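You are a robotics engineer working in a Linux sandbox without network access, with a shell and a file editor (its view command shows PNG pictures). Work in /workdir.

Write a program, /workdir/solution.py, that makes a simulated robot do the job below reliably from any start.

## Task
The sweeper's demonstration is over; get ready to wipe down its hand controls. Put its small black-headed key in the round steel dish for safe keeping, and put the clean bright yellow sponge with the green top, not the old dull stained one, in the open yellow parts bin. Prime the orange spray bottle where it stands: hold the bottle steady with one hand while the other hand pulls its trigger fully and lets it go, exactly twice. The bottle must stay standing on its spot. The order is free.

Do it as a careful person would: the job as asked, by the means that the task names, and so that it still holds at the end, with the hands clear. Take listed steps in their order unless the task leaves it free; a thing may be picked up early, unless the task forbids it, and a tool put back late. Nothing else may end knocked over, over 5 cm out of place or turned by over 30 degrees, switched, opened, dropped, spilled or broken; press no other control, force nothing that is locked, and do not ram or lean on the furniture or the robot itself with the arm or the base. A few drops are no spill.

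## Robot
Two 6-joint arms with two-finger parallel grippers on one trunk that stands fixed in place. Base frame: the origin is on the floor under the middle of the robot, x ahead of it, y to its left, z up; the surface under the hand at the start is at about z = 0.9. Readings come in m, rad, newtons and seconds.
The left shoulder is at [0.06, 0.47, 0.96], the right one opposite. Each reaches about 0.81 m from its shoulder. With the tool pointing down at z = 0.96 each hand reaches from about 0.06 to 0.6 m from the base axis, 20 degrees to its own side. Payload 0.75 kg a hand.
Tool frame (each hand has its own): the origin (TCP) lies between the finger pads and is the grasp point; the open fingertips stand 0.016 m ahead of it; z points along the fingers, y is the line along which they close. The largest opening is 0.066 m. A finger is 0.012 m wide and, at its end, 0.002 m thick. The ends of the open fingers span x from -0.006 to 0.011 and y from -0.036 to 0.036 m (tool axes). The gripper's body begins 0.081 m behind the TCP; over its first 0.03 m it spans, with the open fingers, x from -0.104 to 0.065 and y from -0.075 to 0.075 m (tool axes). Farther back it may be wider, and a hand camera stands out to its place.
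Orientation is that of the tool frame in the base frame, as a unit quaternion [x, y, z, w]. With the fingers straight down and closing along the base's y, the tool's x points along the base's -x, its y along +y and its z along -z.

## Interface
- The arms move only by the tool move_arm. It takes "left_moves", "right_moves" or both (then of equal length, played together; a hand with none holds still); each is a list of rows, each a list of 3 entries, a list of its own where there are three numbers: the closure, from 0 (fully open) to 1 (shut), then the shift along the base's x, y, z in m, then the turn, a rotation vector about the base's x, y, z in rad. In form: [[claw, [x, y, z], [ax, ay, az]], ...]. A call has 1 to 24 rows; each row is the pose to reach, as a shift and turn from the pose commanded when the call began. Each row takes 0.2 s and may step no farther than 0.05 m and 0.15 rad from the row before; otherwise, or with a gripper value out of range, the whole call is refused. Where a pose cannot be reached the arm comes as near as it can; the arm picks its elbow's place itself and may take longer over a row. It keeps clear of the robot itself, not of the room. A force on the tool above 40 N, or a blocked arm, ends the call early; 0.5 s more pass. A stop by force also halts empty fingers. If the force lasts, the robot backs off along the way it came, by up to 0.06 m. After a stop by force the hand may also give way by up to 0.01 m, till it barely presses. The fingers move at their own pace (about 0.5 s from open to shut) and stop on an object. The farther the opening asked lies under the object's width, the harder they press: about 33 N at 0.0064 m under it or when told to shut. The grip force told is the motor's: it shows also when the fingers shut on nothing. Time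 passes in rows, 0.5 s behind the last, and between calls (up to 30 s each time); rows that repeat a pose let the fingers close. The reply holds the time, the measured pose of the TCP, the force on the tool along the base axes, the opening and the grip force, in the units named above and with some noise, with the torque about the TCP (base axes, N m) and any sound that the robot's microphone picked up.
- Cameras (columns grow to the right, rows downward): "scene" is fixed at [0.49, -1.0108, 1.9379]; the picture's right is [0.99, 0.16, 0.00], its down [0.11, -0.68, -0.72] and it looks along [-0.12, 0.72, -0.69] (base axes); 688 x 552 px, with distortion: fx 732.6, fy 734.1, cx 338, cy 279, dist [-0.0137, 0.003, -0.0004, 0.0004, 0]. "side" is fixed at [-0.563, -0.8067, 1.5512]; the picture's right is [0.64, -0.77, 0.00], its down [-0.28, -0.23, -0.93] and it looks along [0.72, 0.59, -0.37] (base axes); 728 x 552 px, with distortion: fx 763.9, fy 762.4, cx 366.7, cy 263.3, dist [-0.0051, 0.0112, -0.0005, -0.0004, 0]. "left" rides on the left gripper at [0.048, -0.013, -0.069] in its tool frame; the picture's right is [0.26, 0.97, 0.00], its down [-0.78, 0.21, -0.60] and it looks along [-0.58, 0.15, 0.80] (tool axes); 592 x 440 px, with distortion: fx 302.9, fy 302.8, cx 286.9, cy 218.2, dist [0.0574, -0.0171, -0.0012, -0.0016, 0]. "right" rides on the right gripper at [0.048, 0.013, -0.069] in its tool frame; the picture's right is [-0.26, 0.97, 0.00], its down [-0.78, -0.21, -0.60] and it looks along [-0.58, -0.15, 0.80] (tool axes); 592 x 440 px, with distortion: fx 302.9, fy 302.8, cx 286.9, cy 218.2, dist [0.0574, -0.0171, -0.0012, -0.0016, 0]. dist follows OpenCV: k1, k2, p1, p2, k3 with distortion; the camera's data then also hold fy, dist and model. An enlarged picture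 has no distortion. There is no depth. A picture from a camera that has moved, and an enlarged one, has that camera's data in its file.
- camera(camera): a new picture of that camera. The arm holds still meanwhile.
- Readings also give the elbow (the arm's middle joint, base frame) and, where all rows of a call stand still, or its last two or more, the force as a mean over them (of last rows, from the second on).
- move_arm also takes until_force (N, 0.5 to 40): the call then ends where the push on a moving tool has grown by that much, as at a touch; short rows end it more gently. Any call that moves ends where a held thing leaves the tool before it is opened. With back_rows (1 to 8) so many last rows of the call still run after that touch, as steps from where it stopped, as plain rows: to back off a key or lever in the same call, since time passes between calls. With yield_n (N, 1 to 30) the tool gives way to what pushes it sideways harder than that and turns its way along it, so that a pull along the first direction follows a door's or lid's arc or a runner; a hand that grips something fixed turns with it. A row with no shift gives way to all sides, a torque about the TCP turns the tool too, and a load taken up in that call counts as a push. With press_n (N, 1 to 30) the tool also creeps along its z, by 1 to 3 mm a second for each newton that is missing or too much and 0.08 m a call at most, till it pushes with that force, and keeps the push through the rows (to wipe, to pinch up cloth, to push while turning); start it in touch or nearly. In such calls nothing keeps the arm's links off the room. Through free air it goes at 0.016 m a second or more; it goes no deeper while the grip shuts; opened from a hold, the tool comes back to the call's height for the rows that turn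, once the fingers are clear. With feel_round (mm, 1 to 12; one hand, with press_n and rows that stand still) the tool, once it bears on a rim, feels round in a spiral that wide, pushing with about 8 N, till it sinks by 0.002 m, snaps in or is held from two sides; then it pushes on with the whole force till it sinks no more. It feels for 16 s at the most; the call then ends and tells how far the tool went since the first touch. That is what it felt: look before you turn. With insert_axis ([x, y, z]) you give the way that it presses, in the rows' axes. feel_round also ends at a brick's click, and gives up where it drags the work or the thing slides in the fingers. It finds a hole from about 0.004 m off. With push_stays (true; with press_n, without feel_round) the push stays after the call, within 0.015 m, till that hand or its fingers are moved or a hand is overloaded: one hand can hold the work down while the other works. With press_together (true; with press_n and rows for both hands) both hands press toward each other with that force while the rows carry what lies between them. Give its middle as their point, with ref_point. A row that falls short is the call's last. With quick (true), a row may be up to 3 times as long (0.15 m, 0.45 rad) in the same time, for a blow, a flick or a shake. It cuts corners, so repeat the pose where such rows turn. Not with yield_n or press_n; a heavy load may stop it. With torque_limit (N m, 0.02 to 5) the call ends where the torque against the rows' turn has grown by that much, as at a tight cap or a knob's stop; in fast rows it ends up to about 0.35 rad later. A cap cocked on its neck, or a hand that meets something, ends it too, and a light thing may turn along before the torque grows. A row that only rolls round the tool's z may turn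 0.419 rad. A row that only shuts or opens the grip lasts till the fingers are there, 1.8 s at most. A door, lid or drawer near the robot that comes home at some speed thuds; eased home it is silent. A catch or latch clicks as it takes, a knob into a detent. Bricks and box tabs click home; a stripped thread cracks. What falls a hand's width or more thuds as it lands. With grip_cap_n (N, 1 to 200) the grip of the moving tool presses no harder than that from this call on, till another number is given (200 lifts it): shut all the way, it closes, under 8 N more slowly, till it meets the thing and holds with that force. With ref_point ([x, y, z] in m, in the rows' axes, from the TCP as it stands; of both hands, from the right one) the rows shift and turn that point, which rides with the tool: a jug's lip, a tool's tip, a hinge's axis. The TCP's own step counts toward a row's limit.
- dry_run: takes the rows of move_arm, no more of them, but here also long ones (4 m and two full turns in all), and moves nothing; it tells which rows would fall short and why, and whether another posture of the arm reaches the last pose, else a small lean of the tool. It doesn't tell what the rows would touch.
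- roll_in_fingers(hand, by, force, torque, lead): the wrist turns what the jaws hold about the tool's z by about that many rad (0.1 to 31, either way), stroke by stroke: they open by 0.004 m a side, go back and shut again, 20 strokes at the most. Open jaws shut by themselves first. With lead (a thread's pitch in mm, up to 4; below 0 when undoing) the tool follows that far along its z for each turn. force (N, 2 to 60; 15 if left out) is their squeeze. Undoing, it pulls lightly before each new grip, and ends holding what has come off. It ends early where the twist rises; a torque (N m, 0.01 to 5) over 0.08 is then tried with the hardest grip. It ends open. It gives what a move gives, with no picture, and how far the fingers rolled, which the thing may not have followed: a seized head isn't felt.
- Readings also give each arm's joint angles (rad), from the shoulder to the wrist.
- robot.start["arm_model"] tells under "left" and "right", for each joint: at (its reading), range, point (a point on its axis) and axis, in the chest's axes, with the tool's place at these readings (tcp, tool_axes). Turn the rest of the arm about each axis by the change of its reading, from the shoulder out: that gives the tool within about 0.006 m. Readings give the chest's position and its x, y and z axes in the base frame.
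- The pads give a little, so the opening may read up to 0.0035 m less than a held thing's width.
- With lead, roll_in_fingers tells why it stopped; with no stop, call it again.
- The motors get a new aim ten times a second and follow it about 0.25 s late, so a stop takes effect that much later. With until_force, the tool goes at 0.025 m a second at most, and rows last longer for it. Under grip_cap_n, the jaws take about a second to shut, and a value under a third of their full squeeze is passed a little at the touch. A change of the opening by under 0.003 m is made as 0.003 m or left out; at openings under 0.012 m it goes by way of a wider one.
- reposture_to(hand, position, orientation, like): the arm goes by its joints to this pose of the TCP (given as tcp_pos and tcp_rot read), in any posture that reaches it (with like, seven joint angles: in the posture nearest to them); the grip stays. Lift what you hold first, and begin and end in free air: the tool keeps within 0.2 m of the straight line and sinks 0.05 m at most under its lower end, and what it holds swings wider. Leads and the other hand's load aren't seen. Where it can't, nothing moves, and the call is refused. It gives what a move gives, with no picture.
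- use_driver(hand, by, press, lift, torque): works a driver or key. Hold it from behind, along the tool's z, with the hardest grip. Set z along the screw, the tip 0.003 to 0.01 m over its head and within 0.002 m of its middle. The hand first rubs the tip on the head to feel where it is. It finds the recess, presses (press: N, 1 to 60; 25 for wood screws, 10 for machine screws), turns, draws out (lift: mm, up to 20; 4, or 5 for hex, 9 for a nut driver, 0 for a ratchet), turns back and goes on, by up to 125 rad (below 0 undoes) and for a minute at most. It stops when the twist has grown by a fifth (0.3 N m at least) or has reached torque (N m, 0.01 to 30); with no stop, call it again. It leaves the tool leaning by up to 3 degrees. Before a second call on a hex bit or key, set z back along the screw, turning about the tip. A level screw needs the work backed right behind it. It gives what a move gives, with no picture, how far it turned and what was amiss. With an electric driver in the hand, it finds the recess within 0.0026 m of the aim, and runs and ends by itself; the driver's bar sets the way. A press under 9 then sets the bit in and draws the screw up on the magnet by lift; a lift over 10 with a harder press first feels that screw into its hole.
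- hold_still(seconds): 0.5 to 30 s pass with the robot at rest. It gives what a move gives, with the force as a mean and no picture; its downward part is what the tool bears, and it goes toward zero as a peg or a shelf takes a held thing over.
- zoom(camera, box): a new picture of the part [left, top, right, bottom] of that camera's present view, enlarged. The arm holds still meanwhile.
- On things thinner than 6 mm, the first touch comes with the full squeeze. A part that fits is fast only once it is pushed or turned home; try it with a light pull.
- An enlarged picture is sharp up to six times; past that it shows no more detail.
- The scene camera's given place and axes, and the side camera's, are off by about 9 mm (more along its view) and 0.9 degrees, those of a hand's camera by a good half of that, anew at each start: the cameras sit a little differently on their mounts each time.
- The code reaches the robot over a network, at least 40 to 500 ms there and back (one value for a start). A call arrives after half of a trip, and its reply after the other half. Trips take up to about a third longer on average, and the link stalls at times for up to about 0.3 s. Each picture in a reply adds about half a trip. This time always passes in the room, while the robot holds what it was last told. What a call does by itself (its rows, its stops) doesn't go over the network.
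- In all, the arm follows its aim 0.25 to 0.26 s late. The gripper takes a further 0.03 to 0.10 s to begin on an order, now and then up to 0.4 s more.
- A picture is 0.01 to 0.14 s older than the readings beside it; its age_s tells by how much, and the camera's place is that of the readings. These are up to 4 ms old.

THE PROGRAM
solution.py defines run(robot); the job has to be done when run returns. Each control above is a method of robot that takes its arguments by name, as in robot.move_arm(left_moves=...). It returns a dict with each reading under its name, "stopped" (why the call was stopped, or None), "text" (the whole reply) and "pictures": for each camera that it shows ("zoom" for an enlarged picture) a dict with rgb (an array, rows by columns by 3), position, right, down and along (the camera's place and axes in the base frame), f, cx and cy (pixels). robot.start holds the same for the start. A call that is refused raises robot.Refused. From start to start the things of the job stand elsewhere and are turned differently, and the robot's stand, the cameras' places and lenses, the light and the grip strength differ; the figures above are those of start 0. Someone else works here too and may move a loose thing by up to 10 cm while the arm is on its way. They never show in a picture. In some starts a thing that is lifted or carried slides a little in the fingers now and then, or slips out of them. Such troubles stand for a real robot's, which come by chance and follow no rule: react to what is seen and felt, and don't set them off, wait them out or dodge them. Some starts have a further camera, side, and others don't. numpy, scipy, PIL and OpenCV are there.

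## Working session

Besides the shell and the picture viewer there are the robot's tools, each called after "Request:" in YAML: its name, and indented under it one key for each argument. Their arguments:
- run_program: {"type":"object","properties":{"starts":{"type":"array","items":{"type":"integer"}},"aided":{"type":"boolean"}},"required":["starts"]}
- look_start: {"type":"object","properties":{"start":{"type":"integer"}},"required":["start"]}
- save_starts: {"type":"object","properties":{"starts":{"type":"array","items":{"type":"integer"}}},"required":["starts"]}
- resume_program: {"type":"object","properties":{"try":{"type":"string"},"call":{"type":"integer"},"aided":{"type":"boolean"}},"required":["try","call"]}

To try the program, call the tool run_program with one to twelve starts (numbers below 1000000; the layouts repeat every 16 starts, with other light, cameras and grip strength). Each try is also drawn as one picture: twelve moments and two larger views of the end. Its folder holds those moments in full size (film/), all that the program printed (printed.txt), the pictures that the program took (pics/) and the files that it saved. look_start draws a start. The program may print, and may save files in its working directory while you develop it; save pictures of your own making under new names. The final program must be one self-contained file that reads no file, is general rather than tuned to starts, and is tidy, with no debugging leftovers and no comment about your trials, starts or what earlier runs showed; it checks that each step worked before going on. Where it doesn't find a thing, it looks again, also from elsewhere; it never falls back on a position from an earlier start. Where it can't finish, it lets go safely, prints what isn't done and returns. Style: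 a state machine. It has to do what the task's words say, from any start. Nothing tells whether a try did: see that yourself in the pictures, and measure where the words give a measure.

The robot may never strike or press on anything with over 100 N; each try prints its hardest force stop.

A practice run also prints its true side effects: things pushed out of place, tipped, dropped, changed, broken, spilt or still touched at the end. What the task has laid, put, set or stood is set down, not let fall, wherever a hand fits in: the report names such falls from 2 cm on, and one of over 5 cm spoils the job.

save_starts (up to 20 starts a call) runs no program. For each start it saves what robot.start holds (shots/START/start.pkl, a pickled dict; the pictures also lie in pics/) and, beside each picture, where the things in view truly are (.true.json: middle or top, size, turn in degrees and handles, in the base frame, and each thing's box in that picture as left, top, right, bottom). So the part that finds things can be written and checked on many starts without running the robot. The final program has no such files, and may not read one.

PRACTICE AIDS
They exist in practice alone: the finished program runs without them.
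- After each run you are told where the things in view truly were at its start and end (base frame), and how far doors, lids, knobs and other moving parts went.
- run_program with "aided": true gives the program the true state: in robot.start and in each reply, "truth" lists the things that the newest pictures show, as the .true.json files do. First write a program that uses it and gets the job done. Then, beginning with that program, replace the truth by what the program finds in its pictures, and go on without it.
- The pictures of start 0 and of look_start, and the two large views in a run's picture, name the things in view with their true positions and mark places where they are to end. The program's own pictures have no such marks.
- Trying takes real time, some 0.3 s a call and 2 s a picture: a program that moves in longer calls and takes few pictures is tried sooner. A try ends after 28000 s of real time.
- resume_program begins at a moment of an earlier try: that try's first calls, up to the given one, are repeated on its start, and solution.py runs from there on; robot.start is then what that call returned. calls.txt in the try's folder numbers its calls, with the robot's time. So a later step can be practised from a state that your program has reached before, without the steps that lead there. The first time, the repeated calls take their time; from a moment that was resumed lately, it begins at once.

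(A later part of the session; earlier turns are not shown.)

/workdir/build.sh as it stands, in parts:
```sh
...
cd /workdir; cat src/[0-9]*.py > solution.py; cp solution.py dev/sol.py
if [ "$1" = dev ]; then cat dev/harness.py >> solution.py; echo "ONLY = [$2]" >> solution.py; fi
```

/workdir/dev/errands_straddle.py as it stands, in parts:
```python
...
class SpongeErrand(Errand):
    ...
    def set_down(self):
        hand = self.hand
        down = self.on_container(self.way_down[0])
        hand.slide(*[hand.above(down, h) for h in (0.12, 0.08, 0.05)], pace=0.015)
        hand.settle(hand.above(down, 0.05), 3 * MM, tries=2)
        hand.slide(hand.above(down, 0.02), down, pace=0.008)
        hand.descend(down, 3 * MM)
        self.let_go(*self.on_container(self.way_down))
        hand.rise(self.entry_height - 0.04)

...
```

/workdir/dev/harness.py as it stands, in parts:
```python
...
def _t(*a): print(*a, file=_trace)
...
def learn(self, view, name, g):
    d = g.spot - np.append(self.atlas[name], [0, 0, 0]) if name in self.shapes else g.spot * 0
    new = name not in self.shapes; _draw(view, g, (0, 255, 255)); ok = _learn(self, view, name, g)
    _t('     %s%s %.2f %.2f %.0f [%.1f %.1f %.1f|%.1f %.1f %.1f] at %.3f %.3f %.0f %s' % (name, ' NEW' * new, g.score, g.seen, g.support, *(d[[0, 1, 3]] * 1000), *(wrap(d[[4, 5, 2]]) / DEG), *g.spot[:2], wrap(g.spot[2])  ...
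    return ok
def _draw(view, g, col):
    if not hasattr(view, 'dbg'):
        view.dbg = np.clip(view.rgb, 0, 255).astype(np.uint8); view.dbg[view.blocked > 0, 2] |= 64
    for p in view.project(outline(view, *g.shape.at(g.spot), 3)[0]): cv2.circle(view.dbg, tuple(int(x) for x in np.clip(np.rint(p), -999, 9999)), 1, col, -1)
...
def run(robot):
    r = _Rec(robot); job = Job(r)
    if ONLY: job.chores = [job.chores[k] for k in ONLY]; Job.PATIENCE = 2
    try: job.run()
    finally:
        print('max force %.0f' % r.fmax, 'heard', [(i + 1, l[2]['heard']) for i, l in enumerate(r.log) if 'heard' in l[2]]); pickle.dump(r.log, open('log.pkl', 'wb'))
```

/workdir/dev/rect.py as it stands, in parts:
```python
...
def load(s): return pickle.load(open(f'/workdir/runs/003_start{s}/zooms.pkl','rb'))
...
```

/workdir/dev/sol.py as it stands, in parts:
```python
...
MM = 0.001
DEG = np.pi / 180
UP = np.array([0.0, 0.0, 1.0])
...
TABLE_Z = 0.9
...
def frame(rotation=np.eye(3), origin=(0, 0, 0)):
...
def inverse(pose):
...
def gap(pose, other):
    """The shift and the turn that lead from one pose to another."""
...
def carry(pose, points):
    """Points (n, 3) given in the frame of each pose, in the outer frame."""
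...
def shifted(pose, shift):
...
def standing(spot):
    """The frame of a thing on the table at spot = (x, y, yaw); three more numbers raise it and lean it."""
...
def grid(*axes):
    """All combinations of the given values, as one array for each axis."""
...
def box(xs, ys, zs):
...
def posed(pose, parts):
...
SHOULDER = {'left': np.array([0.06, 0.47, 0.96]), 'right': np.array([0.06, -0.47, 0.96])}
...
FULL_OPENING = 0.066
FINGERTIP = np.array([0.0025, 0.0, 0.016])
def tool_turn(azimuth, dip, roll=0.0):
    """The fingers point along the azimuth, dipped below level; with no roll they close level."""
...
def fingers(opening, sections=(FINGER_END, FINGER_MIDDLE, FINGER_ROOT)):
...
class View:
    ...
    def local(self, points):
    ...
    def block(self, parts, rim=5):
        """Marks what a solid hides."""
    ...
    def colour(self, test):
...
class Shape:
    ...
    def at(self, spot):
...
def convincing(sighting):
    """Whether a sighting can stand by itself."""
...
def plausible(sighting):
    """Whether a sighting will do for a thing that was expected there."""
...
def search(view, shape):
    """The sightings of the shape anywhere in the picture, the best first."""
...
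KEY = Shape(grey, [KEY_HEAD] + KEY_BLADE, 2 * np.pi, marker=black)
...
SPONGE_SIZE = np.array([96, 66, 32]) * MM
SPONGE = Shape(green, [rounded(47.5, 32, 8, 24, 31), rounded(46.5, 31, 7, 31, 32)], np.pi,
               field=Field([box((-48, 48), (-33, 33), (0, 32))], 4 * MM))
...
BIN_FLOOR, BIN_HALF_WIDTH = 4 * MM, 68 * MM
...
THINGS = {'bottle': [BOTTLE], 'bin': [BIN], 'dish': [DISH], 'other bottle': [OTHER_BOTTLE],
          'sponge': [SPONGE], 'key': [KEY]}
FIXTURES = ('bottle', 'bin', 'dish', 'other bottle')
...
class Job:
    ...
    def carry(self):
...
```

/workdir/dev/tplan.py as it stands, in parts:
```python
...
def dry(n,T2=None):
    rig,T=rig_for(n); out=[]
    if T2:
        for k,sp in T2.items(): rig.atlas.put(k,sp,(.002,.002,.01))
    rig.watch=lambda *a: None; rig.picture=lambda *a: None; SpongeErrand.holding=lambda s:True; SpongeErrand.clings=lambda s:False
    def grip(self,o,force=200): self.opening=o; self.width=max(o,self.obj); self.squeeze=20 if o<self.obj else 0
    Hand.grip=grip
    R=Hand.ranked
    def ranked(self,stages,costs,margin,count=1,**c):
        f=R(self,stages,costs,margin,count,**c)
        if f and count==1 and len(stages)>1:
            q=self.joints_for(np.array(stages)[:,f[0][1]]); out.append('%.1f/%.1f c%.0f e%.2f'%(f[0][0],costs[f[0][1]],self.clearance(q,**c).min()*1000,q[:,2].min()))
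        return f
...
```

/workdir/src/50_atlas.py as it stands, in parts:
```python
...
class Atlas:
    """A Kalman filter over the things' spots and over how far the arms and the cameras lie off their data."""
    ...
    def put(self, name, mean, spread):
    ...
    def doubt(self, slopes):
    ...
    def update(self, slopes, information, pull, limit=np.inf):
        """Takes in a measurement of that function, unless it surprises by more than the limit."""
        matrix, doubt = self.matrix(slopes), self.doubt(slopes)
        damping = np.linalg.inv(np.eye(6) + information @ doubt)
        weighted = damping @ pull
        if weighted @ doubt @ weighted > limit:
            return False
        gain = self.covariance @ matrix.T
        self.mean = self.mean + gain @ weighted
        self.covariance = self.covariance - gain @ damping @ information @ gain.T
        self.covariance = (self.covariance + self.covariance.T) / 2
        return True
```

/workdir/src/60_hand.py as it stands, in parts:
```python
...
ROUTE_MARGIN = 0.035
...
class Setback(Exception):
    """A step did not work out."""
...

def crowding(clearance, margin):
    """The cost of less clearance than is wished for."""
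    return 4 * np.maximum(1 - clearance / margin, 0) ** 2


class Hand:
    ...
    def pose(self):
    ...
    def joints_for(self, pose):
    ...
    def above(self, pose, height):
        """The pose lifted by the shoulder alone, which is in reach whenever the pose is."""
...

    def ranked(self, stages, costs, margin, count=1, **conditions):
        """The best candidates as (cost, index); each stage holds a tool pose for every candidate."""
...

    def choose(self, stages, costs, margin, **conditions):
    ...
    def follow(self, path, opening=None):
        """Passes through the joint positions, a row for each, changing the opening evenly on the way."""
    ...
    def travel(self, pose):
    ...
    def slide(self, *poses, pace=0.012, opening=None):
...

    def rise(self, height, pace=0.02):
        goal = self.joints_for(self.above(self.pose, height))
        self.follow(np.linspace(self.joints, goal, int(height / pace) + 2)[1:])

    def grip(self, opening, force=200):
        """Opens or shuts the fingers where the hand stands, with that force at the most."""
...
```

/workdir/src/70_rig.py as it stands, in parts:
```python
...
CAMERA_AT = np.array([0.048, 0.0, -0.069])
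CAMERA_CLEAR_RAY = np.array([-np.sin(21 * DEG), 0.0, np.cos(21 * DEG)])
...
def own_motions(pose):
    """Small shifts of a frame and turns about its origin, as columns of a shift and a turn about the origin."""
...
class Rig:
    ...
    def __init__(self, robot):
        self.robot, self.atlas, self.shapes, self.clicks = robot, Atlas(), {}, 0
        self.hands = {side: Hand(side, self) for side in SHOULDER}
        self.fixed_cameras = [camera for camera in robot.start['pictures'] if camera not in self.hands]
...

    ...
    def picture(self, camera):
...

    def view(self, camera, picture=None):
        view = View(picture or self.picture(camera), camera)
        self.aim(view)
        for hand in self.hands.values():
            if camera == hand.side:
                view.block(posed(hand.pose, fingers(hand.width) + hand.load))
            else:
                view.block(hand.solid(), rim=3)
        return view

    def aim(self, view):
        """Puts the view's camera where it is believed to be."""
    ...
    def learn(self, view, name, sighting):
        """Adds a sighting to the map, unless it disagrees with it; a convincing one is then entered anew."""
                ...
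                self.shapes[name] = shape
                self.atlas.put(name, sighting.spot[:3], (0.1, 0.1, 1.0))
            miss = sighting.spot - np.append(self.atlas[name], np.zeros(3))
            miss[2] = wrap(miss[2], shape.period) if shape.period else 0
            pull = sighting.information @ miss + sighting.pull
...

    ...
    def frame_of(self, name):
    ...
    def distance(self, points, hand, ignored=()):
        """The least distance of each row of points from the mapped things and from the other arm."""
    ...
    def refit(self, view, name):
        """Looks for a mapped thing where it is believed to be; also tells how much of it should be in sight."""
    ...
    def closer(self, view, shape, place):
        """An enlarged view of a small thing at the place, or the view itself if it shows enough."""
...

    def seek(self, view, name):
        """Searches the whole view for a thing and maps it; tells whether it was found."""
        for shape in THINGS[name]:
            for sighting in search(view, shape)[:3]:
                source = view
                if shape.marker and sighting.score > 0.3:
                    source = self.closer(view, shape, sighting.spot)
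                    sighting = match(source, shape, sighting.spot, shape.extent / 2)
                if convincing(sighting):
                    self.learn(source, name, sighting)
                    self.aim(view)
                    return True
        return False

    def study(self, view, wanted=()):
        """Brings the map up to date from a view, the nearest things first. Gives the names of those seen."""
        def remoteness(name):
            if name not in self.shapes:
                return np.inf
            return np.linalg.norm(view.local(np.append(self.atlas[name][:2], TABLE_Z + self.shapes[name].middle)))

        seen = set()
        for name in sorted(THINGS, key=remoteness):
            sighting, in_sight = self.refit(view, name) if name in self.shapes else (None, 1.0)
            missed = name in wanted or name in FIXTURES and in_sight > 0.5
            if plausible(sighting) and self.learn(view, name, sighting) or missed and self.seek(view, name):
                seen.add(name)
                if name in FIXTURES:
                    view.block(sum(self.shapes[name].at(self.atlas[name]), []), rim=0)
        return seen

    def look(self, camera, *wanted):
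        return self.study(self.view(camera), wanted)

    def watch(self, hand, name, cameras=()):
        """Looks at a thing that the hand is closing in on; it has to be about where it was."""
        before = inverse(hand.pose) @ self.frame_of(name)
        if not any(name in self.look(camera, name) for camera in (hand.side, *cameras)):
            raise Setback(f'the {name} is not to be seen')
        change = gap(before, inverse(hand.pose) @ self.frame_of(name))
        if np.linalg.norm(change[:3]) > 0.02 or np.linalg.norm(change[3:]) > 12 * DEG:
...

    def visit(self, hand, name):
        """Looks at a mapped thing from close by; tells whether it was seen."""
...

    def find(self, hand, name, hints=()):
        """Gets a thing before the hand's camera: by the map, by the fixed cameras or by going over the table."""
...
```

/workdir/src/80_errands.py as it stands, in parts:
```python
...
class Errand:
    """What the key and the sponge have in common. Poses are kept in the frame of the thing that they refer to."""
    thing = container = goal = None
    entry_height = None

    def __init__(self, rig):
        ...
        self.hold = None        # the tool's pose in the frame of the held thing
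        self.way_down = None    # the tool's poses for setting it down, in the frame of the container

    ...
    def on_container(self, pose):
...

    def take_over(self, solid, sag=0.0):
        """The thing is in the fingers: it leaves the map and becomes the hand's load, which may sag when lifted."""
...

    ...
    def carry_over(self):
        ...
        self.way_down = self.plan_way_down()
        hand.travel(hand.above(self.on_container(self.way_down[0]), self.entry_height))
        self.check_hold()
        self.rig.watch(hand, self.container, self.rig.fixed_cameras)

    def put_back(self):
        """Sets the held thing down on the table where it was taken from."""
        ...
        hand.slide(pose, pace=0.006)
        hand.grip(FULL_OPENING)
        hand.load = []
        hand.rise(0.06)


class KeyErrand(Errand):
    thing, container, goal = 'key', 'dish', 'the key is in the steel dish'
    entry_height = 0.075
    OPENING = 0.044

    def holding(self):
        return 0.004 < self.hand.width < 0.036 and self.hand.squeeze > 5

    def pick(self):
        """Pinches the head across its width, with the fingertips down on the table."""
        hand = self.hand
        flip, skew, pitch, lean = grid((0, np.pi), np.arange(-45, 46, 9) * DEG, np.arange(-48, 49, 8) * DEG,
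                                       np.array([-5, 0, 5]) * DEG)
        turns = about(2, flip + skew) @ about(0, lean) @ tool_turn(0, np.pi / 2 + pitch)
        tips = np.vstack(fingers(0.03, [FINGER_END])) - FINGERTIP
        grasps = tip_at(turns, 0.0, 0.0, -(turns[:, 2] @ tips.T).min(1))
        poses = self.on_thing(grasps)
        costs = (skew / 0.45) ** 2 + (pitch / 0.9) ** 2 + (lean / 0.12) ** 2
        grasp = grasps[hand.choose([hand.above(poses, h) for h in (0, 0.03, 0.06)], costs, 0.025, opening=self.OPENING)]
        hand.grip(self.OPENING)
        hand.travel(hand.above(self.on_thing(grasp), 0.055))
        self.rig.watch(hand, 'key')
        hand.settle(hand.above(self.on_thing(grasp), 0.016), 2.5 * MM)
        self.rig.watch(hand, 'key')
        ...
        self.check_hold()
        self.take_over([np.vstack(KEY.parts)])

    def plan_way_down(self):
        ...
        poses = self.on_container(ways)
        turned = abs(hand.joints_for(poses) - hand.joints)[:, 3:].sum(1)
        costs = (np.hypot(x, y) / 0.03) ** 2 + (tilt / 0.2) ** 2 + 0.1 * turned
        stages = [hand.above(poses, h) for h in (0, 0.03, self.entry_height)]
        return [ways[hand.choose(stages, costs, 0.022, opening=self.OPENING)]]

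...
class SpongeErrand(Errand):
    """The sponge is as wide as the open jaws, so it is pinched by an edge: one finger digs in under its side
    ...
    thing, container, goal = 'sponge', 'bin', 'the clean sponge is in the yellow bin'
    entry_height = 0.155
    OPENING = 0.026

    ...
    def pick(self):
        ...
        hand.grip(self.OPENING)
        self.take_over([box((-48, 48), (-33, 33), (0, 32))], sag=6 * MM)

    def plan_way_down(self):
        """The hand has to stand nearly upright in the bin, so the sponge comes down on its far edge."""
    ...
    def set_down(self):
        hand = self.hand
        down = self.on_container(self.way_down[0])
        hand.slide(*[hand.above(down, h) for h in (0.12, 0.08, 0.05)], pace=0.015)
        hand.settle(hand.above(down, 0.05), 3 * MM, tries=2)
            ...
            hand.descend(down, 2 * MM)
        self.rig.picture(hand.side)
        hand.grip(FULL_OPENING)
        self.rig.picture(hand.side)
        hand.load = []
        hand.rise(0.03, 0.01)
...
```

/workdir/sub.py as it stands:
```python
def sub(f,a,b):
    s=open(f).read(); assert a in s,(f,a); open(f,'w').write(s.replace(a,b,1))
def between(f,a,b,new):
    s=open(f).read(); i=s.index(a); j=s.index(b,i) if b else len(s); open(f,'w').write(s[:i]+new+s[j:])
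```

View /workdir/pics/m.png

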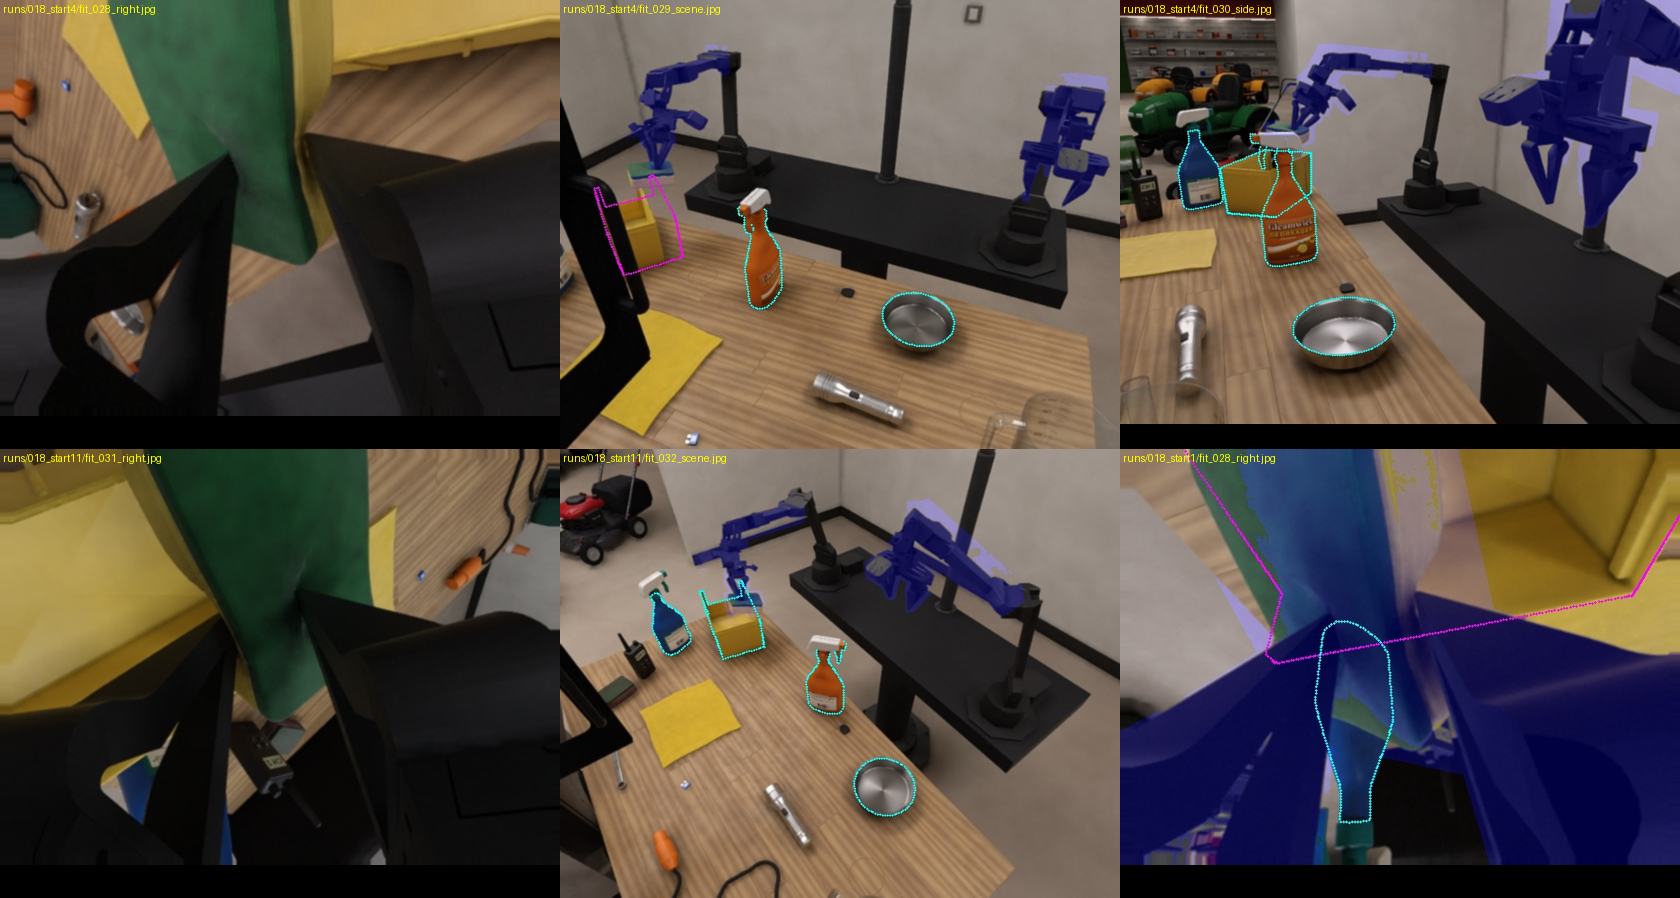

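```bash
cd /workdir && python3 - <<'E'
from sub import *
f='src/50_atlas.py'
sub(f,"        if weighted @ doubt @ weighted > limit:\n","        if weighted @ np.linalg.lstsq(information, pull, rcond=1e-7)[0] > limit:\n")
f='src/70_rig.py'
sub(f,"        self.robot, self.atlas, self.shapes, self.clicks = robot, Atlas(), {}, 0\n",
"""        self.robot, self.atlas, self.clicks = robot, Atlas(), 0
        self.shapes = {}        # of the things that are mapped
        self.vouched = set()    # those that a hand's camera has seen at their present places
""")
sub(f,"""                self.atlas.put(name, sighting.spot[:3], (0.1, 0.1, 1.0))
""","""                self.atlas.put(name, sighting.spot[:3], (0.1, 0.1, 1.0))
                self.vouched.discard(name)
""")
sub(f,"""                self.aim(view)
                return True
        return False

    def forget""","""                self.aim(view)
                if view.camera in self.hands and convincing(sighting):
                    self.vouched.add(name)
                return True
        return False

    def forget""")
between(f,"    def seek(self, view, name):","    def visit(self",'''    def seek(self, view, name):
        """Searches the whole view for a thing and maps it. Gives the sighting, or None."""
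        for shape in THINGS[name]:
            for sighting in search(view, shape)[:3]:
                source = view
                if shape.marker and sighting.score > 0.3:
                    source = self.closer(view, shape, sighting.spot)
                    sighting = match(source, shape, sighting.spot, shape.extent / 2)
                if convincing(sighting):
                    self.learn(source, name, sighting)
                    self.aim(view)
                    return sighting
        return None

    def study(self, view, wanted=()):
        """Brings the map up to date from a view, the nearest things first. Gives the sightings by their names."""
        def remoteness(name):
            if name not in self.shapes:
                return np.inf
            return np.linalg.norm(view.local(np.append(self.atlas[name][:2], TABLE_Z + self.shapes[name].middle)))

        seen = {}
        for name in sorted(THINGS, key=remoteness):
            sighting, in_sight = self.refit(view, name) if name in self.shapes else (None, 1.0)
            if not (plausible(sighting) and self.learn(view, name, sighting)):
                sighting = self.seek(view, name) if name in wanted or name in FIXTURES and in_sight > 0.5 else None
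            if sighting:
                seen[name] = sighting
                if name in FIXTURES:
                    view.block(sum(self.shapes[name].at(self.atlas[name]), []), rim=0)
        return seen

    def look(self, camera, *wanted):
        return self.study(self.view(camera), wanted)

    def glance(self):
        """Checks with the fixed cameras that nothing has been moved into the way."""
        for camera in self.fixed_cameras:
            seen = self.look(camera)
            if all(convincing(seen.get(name)) for name in FIXTURES[:3]):
                break

    def watch(self, hand, name, cameras=(), good=plausible):
        """Looks at a thing that the hand is closing in on; it has to be about where it was."""
        before = inverse(hand.pose) @ self.frame_of(name)
        if not any(good(self.look(camera, name).get(name)) for camera in (hand.side, *cameras)):
            raise OutOfSight(f'the {name} is not to be seen')
        change = gap(before, inverse(hand.pose) @ self.frame_of(name))
        if np.linalg.norm(change[:3]) > 0.02 or np.linalg.norm(change[3:]) > 12 * DEG:
            raise Setback(f'the {name} is not where it was')

    def clear_ray(self, hand):
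        """Where the hand's camera sees best past the fingers and their load, in the tool's axes, and by what
        factor it has to stand farther off than an empty hand."""
        if not hand.load:
            return CAMERA_CLEAR_RAY, 1.0
        view = self.view(hand.side)
        room = distance_transform_edt(np.pad(view.blocked == 0, 1))[1:-1, 1:-1]
        row, column = np.unravel_index(room.argmax(), room.shape)
        ray = hand.pose[:3, :3].T @ view.pose[:3, :3] @ [column - view.centre[0], row - view.centre[1], view.f]
        return ray / np.linalg.norm(ray), np.clip(0.33 * view.f / room.max(), 1.0, 1.25)

    def face(self, hand, target, distance):
        """Takes the hand to where its camera sees a point from about that distance."""
        ray, factor = self.clear_ray(hand)
        ahead = np.arctan2(*(target - SHOULDER[hand.side])[1::-1])
        azimuth, dip, roll, scale = grid(ahead + np.arange(-60, 61, 30) * DEG, np.arange(30, 91, 10) * DEG,
                                         np.arange(-120, 121, 30) * DEG, (1.0, 1.2, 1.5))
        turns = tool_turn(azimuth, dip, roll)
        rays = turns @ ray
        eyes = target - factor * distance * scale[:, None] * rays
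        sight_lines = target + (eyes - target)[:, None] * np.linspace(0.3, 1, 12)[:, None]
        poses = frame(turns, eyes - turns @ CAMERA_AT)
        costs = (2 * (scale - 1) + 2 * (1 + rays[:, 2]) + crowding(self.distance(sight_lines, hand), 0.03)
                 + 0.5 * hand.wrist_turn(poses))
        hand.travel(poses[hand.choose([poses], costs, ROUTE_MARGIN + 0.01, floor=0.02)])

''')
f='src/60_hand.py'
sub(f,'''def crowding(''','''class OutOfSight(Setback):
    """No camera shows a thing where it should be."""


def crowding(''')
sub(f,'''    def ranked(self''','''    def wrist_turn(self, poses):
        """The cost of turning the wrist from here to each pose."""
        return 0.1 * abs(self.joints_for(poses) - self.joints)[..., 3:].sum(-1)

    def ranked(self''')
f='src/80_errands.py'
between(f,"    def take_over(","    def put_back",'''    def seat(self, hold):
        self.hold, self.hand.load = hold, posed(inverse(hold), self.solid)

    def take_over(self):
        """The thing is in the fingers: it leaves the map and becomes the hand's load."""
        self.seat(inverse(self.rig.frame_of(self.thing)) @ self.hand.pose)
        self.rig.forget(self.thing)
        with suppress(Slip):
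            self.hand.rise(0.04, 0.01)
        self.check_hold()

    def check_hold(self):
        if not self.holding():
            raise Setback(f'the {self.thing} is not in the fingers')

    def carry_over(self):
        """Brings the thing over the container. If that has been moved, or may have been, the hand looks for it anew."""
        hand, rig = self.hand, self.rig
        hand.rise(TABLE_Z + self.entry_height - hand.pose[2, 3])
        rig.glance()
        in_doubt = self.container not in rig.vouched
        if in_doubt:
            rig.find(hand, self.container)
        self.way_down = self.plan_way_down()
        hand.travel(hand.above(self.on_container(self.way_down), self.entry_height))
        self.check_hold()
        try:
            rig.watch(hand, self.container, rig.fixed_cameras, convincing)
        except OutOfSight:
            if not in_doubt:
                rig.vouched.discard(self.container)
                raise

''')
sub(f,"    thing = container = goal = None\n    entry_height = None\n","    thing = container = goal = solid = entry_height = None\n")
sub(f,"self.way_down = None    # the tool's poses","self.way_down = None    # the tool's pose")
sub(f,"    entry_height = 0.075\n","    solid, entry_height = [np.vstack(KEY.parts)], 0.075\n")
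sub(f,"self.take_over([np.vstack(KEY.parts)])","self.take_over()")
sub(f,'''        turned = abs(hand.joints_for(poses) - hand.joints)[:, 3:].sum(1)
        costs = (np.hypot(x, y) / 0.03) ** 2 + (tilt / 0.2) ** 2 + 0.1 * turned
''','''        costs = (np.hypot(x, y) / 0.03) ** 2 + (tilt / 0.2) ** 2 + hand.wrist_turn(poses)
''')
sub(f,"return [ways[hand.choose(stages, costs, 0.022, opening=self.OPENING)]]","return ways[hand.choose(stages, costs, 0.022, opening=self.OPENING)]")
sub(f,"self.on_container(self.way_down[0])\n        hand.slide(hand.above(pose, 0.04)","self.on_container(self.way_down)\n        hand.slide(hand.above(pose, 0.04)")
sub(f,"    entry_height = 0.155\n","    solid, entry_height = [box((-48, 48), (-33, 33), (0, 32))], 0.15\n")
between(f,'''    def holding(self):
        """Whether the hand's camera sees green''',"    def pick(self):\n        hand = self.hand\n        face",'''    def holding(self):
        """Fits the sponge to the hand's picture, which also tells how it now sits in the fingers."""
        hand, level = self.hand, standing(np.zeros(3))
        view = self.rig.view(hand.side, past_load=False)
        view.pose = level @ self.hold @ inverse(hand.pose) @ view.pose
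        slack = own_motions(level) * ([12 * MM] * 3 + [12 * DEG] * 3)
        view.doubt = slack @ slack.T
        sighting = match(view, SPONGE, np.zeros(2), 0.025, 0.0)
        if not plausible(sighting):
            return hand.squeeze > 3.3 and view.colour(green).mean() > 0.08
        hold = inverse(standing(sighting.spot)) @ level @ self.hold
        tips = carry(hold, FINGERTIP[None])[0] - [0, 0, SPONGE_SIZE[2] / 2]
        if hand.opening > 0.05 or (abs(tips) > SPONGE_SIZE / 2 + 3 * MM).any():
            return False
        self.seat(hold)
        return True

''')
sub(f,"self.take_over([box((-48, 48), (-33, 33), (0, 32))], sag=6 * MM)","self.take_over()")
sub(f,'''        turned = abs(hand.joints_for(poses) - hand.joints)[:, 3:].sum(1)
        costs = ((height - middle[2]) / 0.015) ** 2 + 0.1 * turned + (x / 0.12) ** 2
        return [ways[hand.choose([hand.above(poses, h) for h in (0, 0.05, 0.1)], costs, 0.025)]]
''','''        costs = ((height - middle[2]) / 0.015) ** 2 + hand.wrist_turn(poses) + (x / 0.08) ** 2
        return ways[hand.choose([hand.above(poses, h) for h in (0, 0.05, 0.1)], costs, 0.025)]
''')
sub(f,'''        down = self.on_container(self.way_down[0])
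        hand.slide(*[hand.above(down, h) for h in (0.12''','''        down = self.on_container(self.way_down)
        down = shifted(down, (TABLE_Z + BIN_FLOOR - carry(down, hand.load[0])[:, 2].min()) * UP)
        hand.slide(*[hand.above(down, h) for h in (0.12''')
sub(f,"        self.rig.picture(hand.side)\n        hand.grip(FULL_OPENING)\n        self.rig.picture(hand.side)\n","        hand.grip(FULL_OPENING)\n")
f='src/70_rig.py'
sub(f,"def view(self, camera, picture=None):","def view(self, camera, picture=None, past_load=True):")
sub(f,"fingers(hand.width) + hand.load))\n            else","fingers(hand.width) + (hand.load if past_load else [])))\n            else")
sub('src/60_hand.py','''    def rise(self, height, pace=0.02):
        goal = self.joints_for(self.above(self.pose, height))
        self.follow(np.linspace(self.joints, goal, int(height / pace) + 2)[1:])
''','''    def rise(self, height, pace=0.02):
        if height > 0:
            goal = self.joints_for(self.above(self.pose, height))
            self.follow(np.linspace(self.joints, goal, int(height / pace) + 2)[1:])
''')
h='dev/harness.py'
sub(h,"'' if ok else 'GATED'))","'chi %s' % _chi[:] + ('' if ok else ' GATED'))); _chi.clear()")
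sub(h,"def _draw(",'''_chi = []; _update = Atlas.update
def update(self, slopes, information, pull, limit=np.inf):
    w = np.linalg.inv(np.eye(6) + information @ self.doubt(slopes)) @ pull
    _chi.append(int(w @ np.linalg.lstsq(information, pull, rcond=1e-7)[0])); return _update(self, slopes, information, pull, limit)
Atlas.update = update
_holding, _match = SpongeErrand.holding, match
def holding(self):
    global match
    def m(view, *a):
        g = _match(view, *a)
        if g: _draw(view, g, (0, 255, 255)); cv2.imwrite('fit_%03d_held.jpg' % self.rig.robot.n, view.dbg[..., ::-1])
        _t('     held fit', g and '%.2f %.2f %.0f' % (g.score, g.seen, g.support), g and (g.spot / [MM, MM, DEG, MM, DEG, DEG]).round()); return g
    match = m
    try: ok = _holding(self)
    finally: match = _match
    _t('     held', ok, 'centre in tool', (carry(inverse(self.hold), np.array([[0, 0, .016]]))[0] * 1000).round(1)); return ok
SpongeErrand.holding = holding
def _draw(''')
sub(h,"np.clip(view.rgb, 0, 255).astype(np.uint8); view.dbg[","np.clip(view.rgb, 0, 255).astype(np.uint8); view.dbg[")
sub(h,"Job.PATIENCE = 2","Job.PATIENCE = 4")
E
sed -i "s/rig.watch=lambda \*a: None;/rig.watch=lambda *a: None; rig.glance=lambda: None; rig.vouched={'bin','dish'};/" dev/tplan.py; ./build.sh dev 1; cd dev; python3 tplan.py 4 11
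```

```text
4 0.1/0.0 c45 e1.07 0.1/0.0 c25 e1.39 | 0.8/0.4 c17 e1.33 2.2/1.8 c19 e1.64 | pull r az 90 dip 6 cam u; hold az -20 dip -0 z 150 cam d apart 29 e0.82 0.94 w1.27 0.77 4.8s
11 0.2/0.1 c25 e1.37 0.2/0.0 c18 e1.35 | 1.5/0.2 c15 e0.73 1.6/1.0 c17 e0.92 | pull l az -114 dip 6 cam d; hold az -50 dip -0 z 150 cam d apart 20 e1.63 0.60 w1.15 0.51 1.7s
```

Request:
run_program:
  starts: [4,11,1,3]
  aided: true

```text
start 4: the program ran to its end; ended at 64 s after 48 calls; force stops 0; side effects: none; picture: runs/019_start4/film.png
truly, at the start (base frame, m): sweeper key middle [0.47, 0.099, 0.903], turned -180.0 degrees; steel parts dish middle [0.518, 0.282, 0.921], turned -136.0 degrees; sponge middle [0.593, -0.181, 0.916]; parts bin middle [0.489, -0.411, 0.962], turned -40.0 degrees; degreaser spray middle [0.546, -0.064, 1.035], turned -176.0 degrees; degreaser spray trigger middle [0.583, -0.062, 1.125], turned to -0.0 degrees (shut 0.0, open 20.0); glass cleaner spray trigger middle [0.686, -0.533, 1.125], turned to -0.0 degrees (shut 0.0, open 20.0)
truly, at the end (base frame, m): sweeper key middle [0.47, 0.099, 0.903], turned -180.0 degrees; steel parts dish middle [0.518, 0.282, 0.921], turned -136.0 degrees; sponge middle [0.476, -0.42, 0.92]; parts bin middle [0.489, -0.411, 0.962], turned -40.0 degrees; degreaser spray middle [0.546, -0.064, 1.035], turned -176.0 degrees; degreaser spray trigger middle [0.583, -0.062, 1.125], turned to -0.0 degrees (shut 0.0, open 20.0); glass cleaner spray trigger middle [0.686, -0.533, 1.125], turned to -0.0 degrees (shut 0.0, open 20.0)
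truly, parts that move: degreaser spray trigger turns from 0 (shut) to 20 (open) degrees: -0 at the start, -0 to -0 on the way, -0 at the end; glass cleaner spray trigger turns from 0 (shut) to 20 (open) degrees: -0 at the start, -0 to -0 on the way, -0 at the end
changed 0.003
Done: the clean sponge is in the yellow bin.
max force 22 heard []

start 11: the program ran to its end; ended at 106 s after 78 calls; force stops 0; side effects: none; picture: runs/019_start11/film.png
truly, at the start (base frame, m): sweeper key middle [0.52, 0.249, 0.903], turned -180.0 degrees; steel parts dish middle [0.557, 0.464, 0.921], turned -149.0 degrees; sponge middle [0.546, -0.036, 0.916]; parts bin middle [0.549, -0.237, 0.962], turned -12.0 degrees; degreaser spray middle [0.51, 0.157, 1.035], turned -54.0 degrees; degreaser spray trigger middle [0.488, 0.187, 1.125], turned to -0.0 degrees (shut 0.0, open 20.0); glass cleaner spray trigger middle [0.736, -0.383, 1.125], turned to -0.0 degrees (shut 0.0, open 20.0)
truly, at the end (base frame, m): sweeper key middle [0.52, 0.249, 0.903], turned -180.0 degrees; steel parts dish middle [0.557, 0.464, 0.921], turned -149.0 degrees; sponge middle [0.55, -0.235, 0.92]; parts bin middle [0.549, -0.237, 0.962], turned -12.0 degrees; degreaser spray middle [0.51, 0.157, 1.035], turned -54.0 degrees; degreaser spray trigger middle [0.488, 0.187, 1.125], turned to -0.0 degrees (shut 0.0, open 20.0)
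truly, parts that move: degreaser spray trigger turns from 0 (shut) to 20 (open) degrees: -0 at the start, -0 to -0 on the way, -0 at the end; glass cleaner spray trigger turns from 0 (shut) to 20 (open) degrees: -0 at the start, -0 to -0 on the way, -0 at the end
PICK: the sponge is not in the fingers
changed 0.005
Done: the clean sponge is in the yellow bin.
max force 28 heard []

start 1: the program ran to its end; ended at 79 s after 47 calls; force stops 0; side effects: none; picture: runs/019_start1/film.png
truly, at the start (base frame, m): sweeper key middle [0.37, 0.199, 0.903], turned -180.0 degrees; steel parts dish middle [0.463, 0.348, 0.921], turned -165.0 degrees; sponge middle [0.515, -0.085, 0.916]; parts bin middle [0.413, -0.301, 0.962], turned -3.0 degrees; degreaser spray middle [0.408, 0.11, 1.035], turned -16.0 degrees; degreaser spray trigger middle [0.372, 0.12, 1.125], turned to -0.0 degrees (shut 0.0, open 20.0); glass cleaner spray trigger middle [0.586, -0.433, 1.125], turned to -0.0 degrees (shut 0.0, open 20.0); glass cleaner spray middle [0.62, -0.42, 1.035], turned 20.0 degrees; measuring jug middle [0.64, 0.62, 0.972], turned -80.0 degrees; torch middle [0.63, 0.33, 0.922], turned -90.0 degrees
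truly, at the end (base frame, m): sweeper key middle [0.37, 0.199, 0.903], turned -180.0 degrees; steel parts dish middle [0.463, 0.348, 0.921], turned -165.0 degrees; sponge middle [0.414, -0.311, 0.92]; parts bin middle [0.413, -0.301, 0.962], turned -3.0 degrees; degreaser spray middle [0.408, 0.11, 1.035], turned -16.0 degrees; degreaser spray trigger middle [0.372, 0.12, 1.125], turned to -0.0 degrees (shut 0.0, open 20.0); glass cleaner spray trigger middle [0.586, -0.433, 1.125], turned to -0.0 degrees (shut 0.0, open 20.0); glass cleaner spray middle [0.62, -0.42, 1.035], turned 20.0 degrees; measuring jug middle [0.64, 0.62, 0.972], turned -80.0 degrees; torch middle [0.63, 0.33, 0.922], turned -90.0 degrees
truly, parts that move: degreaser spray trigger turns from 0 (shut) to 20 (open) degrees: -0 at the start, -0 to -0 on the way, -0 at the end; glass cleaner spray trigger turns from 0 (shut) to 20 (open) degrees: -0 at the start, -0 to -0 on the way, -0 at the end
changed 0.002
Done: the clean sponge is in the yellow bin.
max force 25 heard []

start 3: the program ran to its end; ended at 94 s after 76 calls; force stops 0; side effects: none; picture: runs/019_start3/film.png
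truly, at the start (base frame, m): sweeper key middle [0.47, 0.099, 0.903], turned -180.0 degrees; steel parts dish middle [0.512, 0.304, 0.921], turned 32.0 degrees; sponge middle [0.588, -0.168, 0.916]; parts bin middle [0.508, -0.399, 0.962], turned -160.0 degrees; degreaser spray middle [0.553, 0.029, 1.035], turned -155.0 degrees; degreaser spray trigger middle [0.586, 0.045, 1.125], turned to -0.0 degrees (shut 0.0, open 20.0); glass cleaner spray trigger middle [0.686, -0.533, 1.125], turned to -0.0 degrees (shut 0.0, open 20.0)
truly, at the end (base frame, m): sweeper key middle [0.47, 0.099, 0.903], turned -180.0 degrees; steel parts dish middle [0.512, 0.304, 0.921], turned 32.0 degrees; sponge middle [0.513, -0.407, 0.92]; parts bin middle [0.508, -0.399, 0.962], turned -160.0 degrees; degreaser spray middle [0.553, 0.029, 1.035], turned -155.0 degrees; degreaser spray trigger middle [0.586, 0.045, 1.125], turned to -0.0 degrees (shut 0.0, open 20.0); glass cleaner spray trigger middle [0.686, -0.533, 1.125], turned to -0.0 degrees (shut 0.0, open 20.0)
truly, parts that move: degreaser spray trigger turns from 0 (shut) to 20 (open) degrees: -0 at the start, -0 to -0 on the way, -0 at the end; glass cleaner spray trigger turns from 0 (shut) to 20 (open) degrees: -0 at the start, -0 to -0 on the way, -0 at the end
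PICK: the sponge is not in the fingers
changed 0.000
Done: the clean sponge is in the yellow bin.
max force 25 heard []
```

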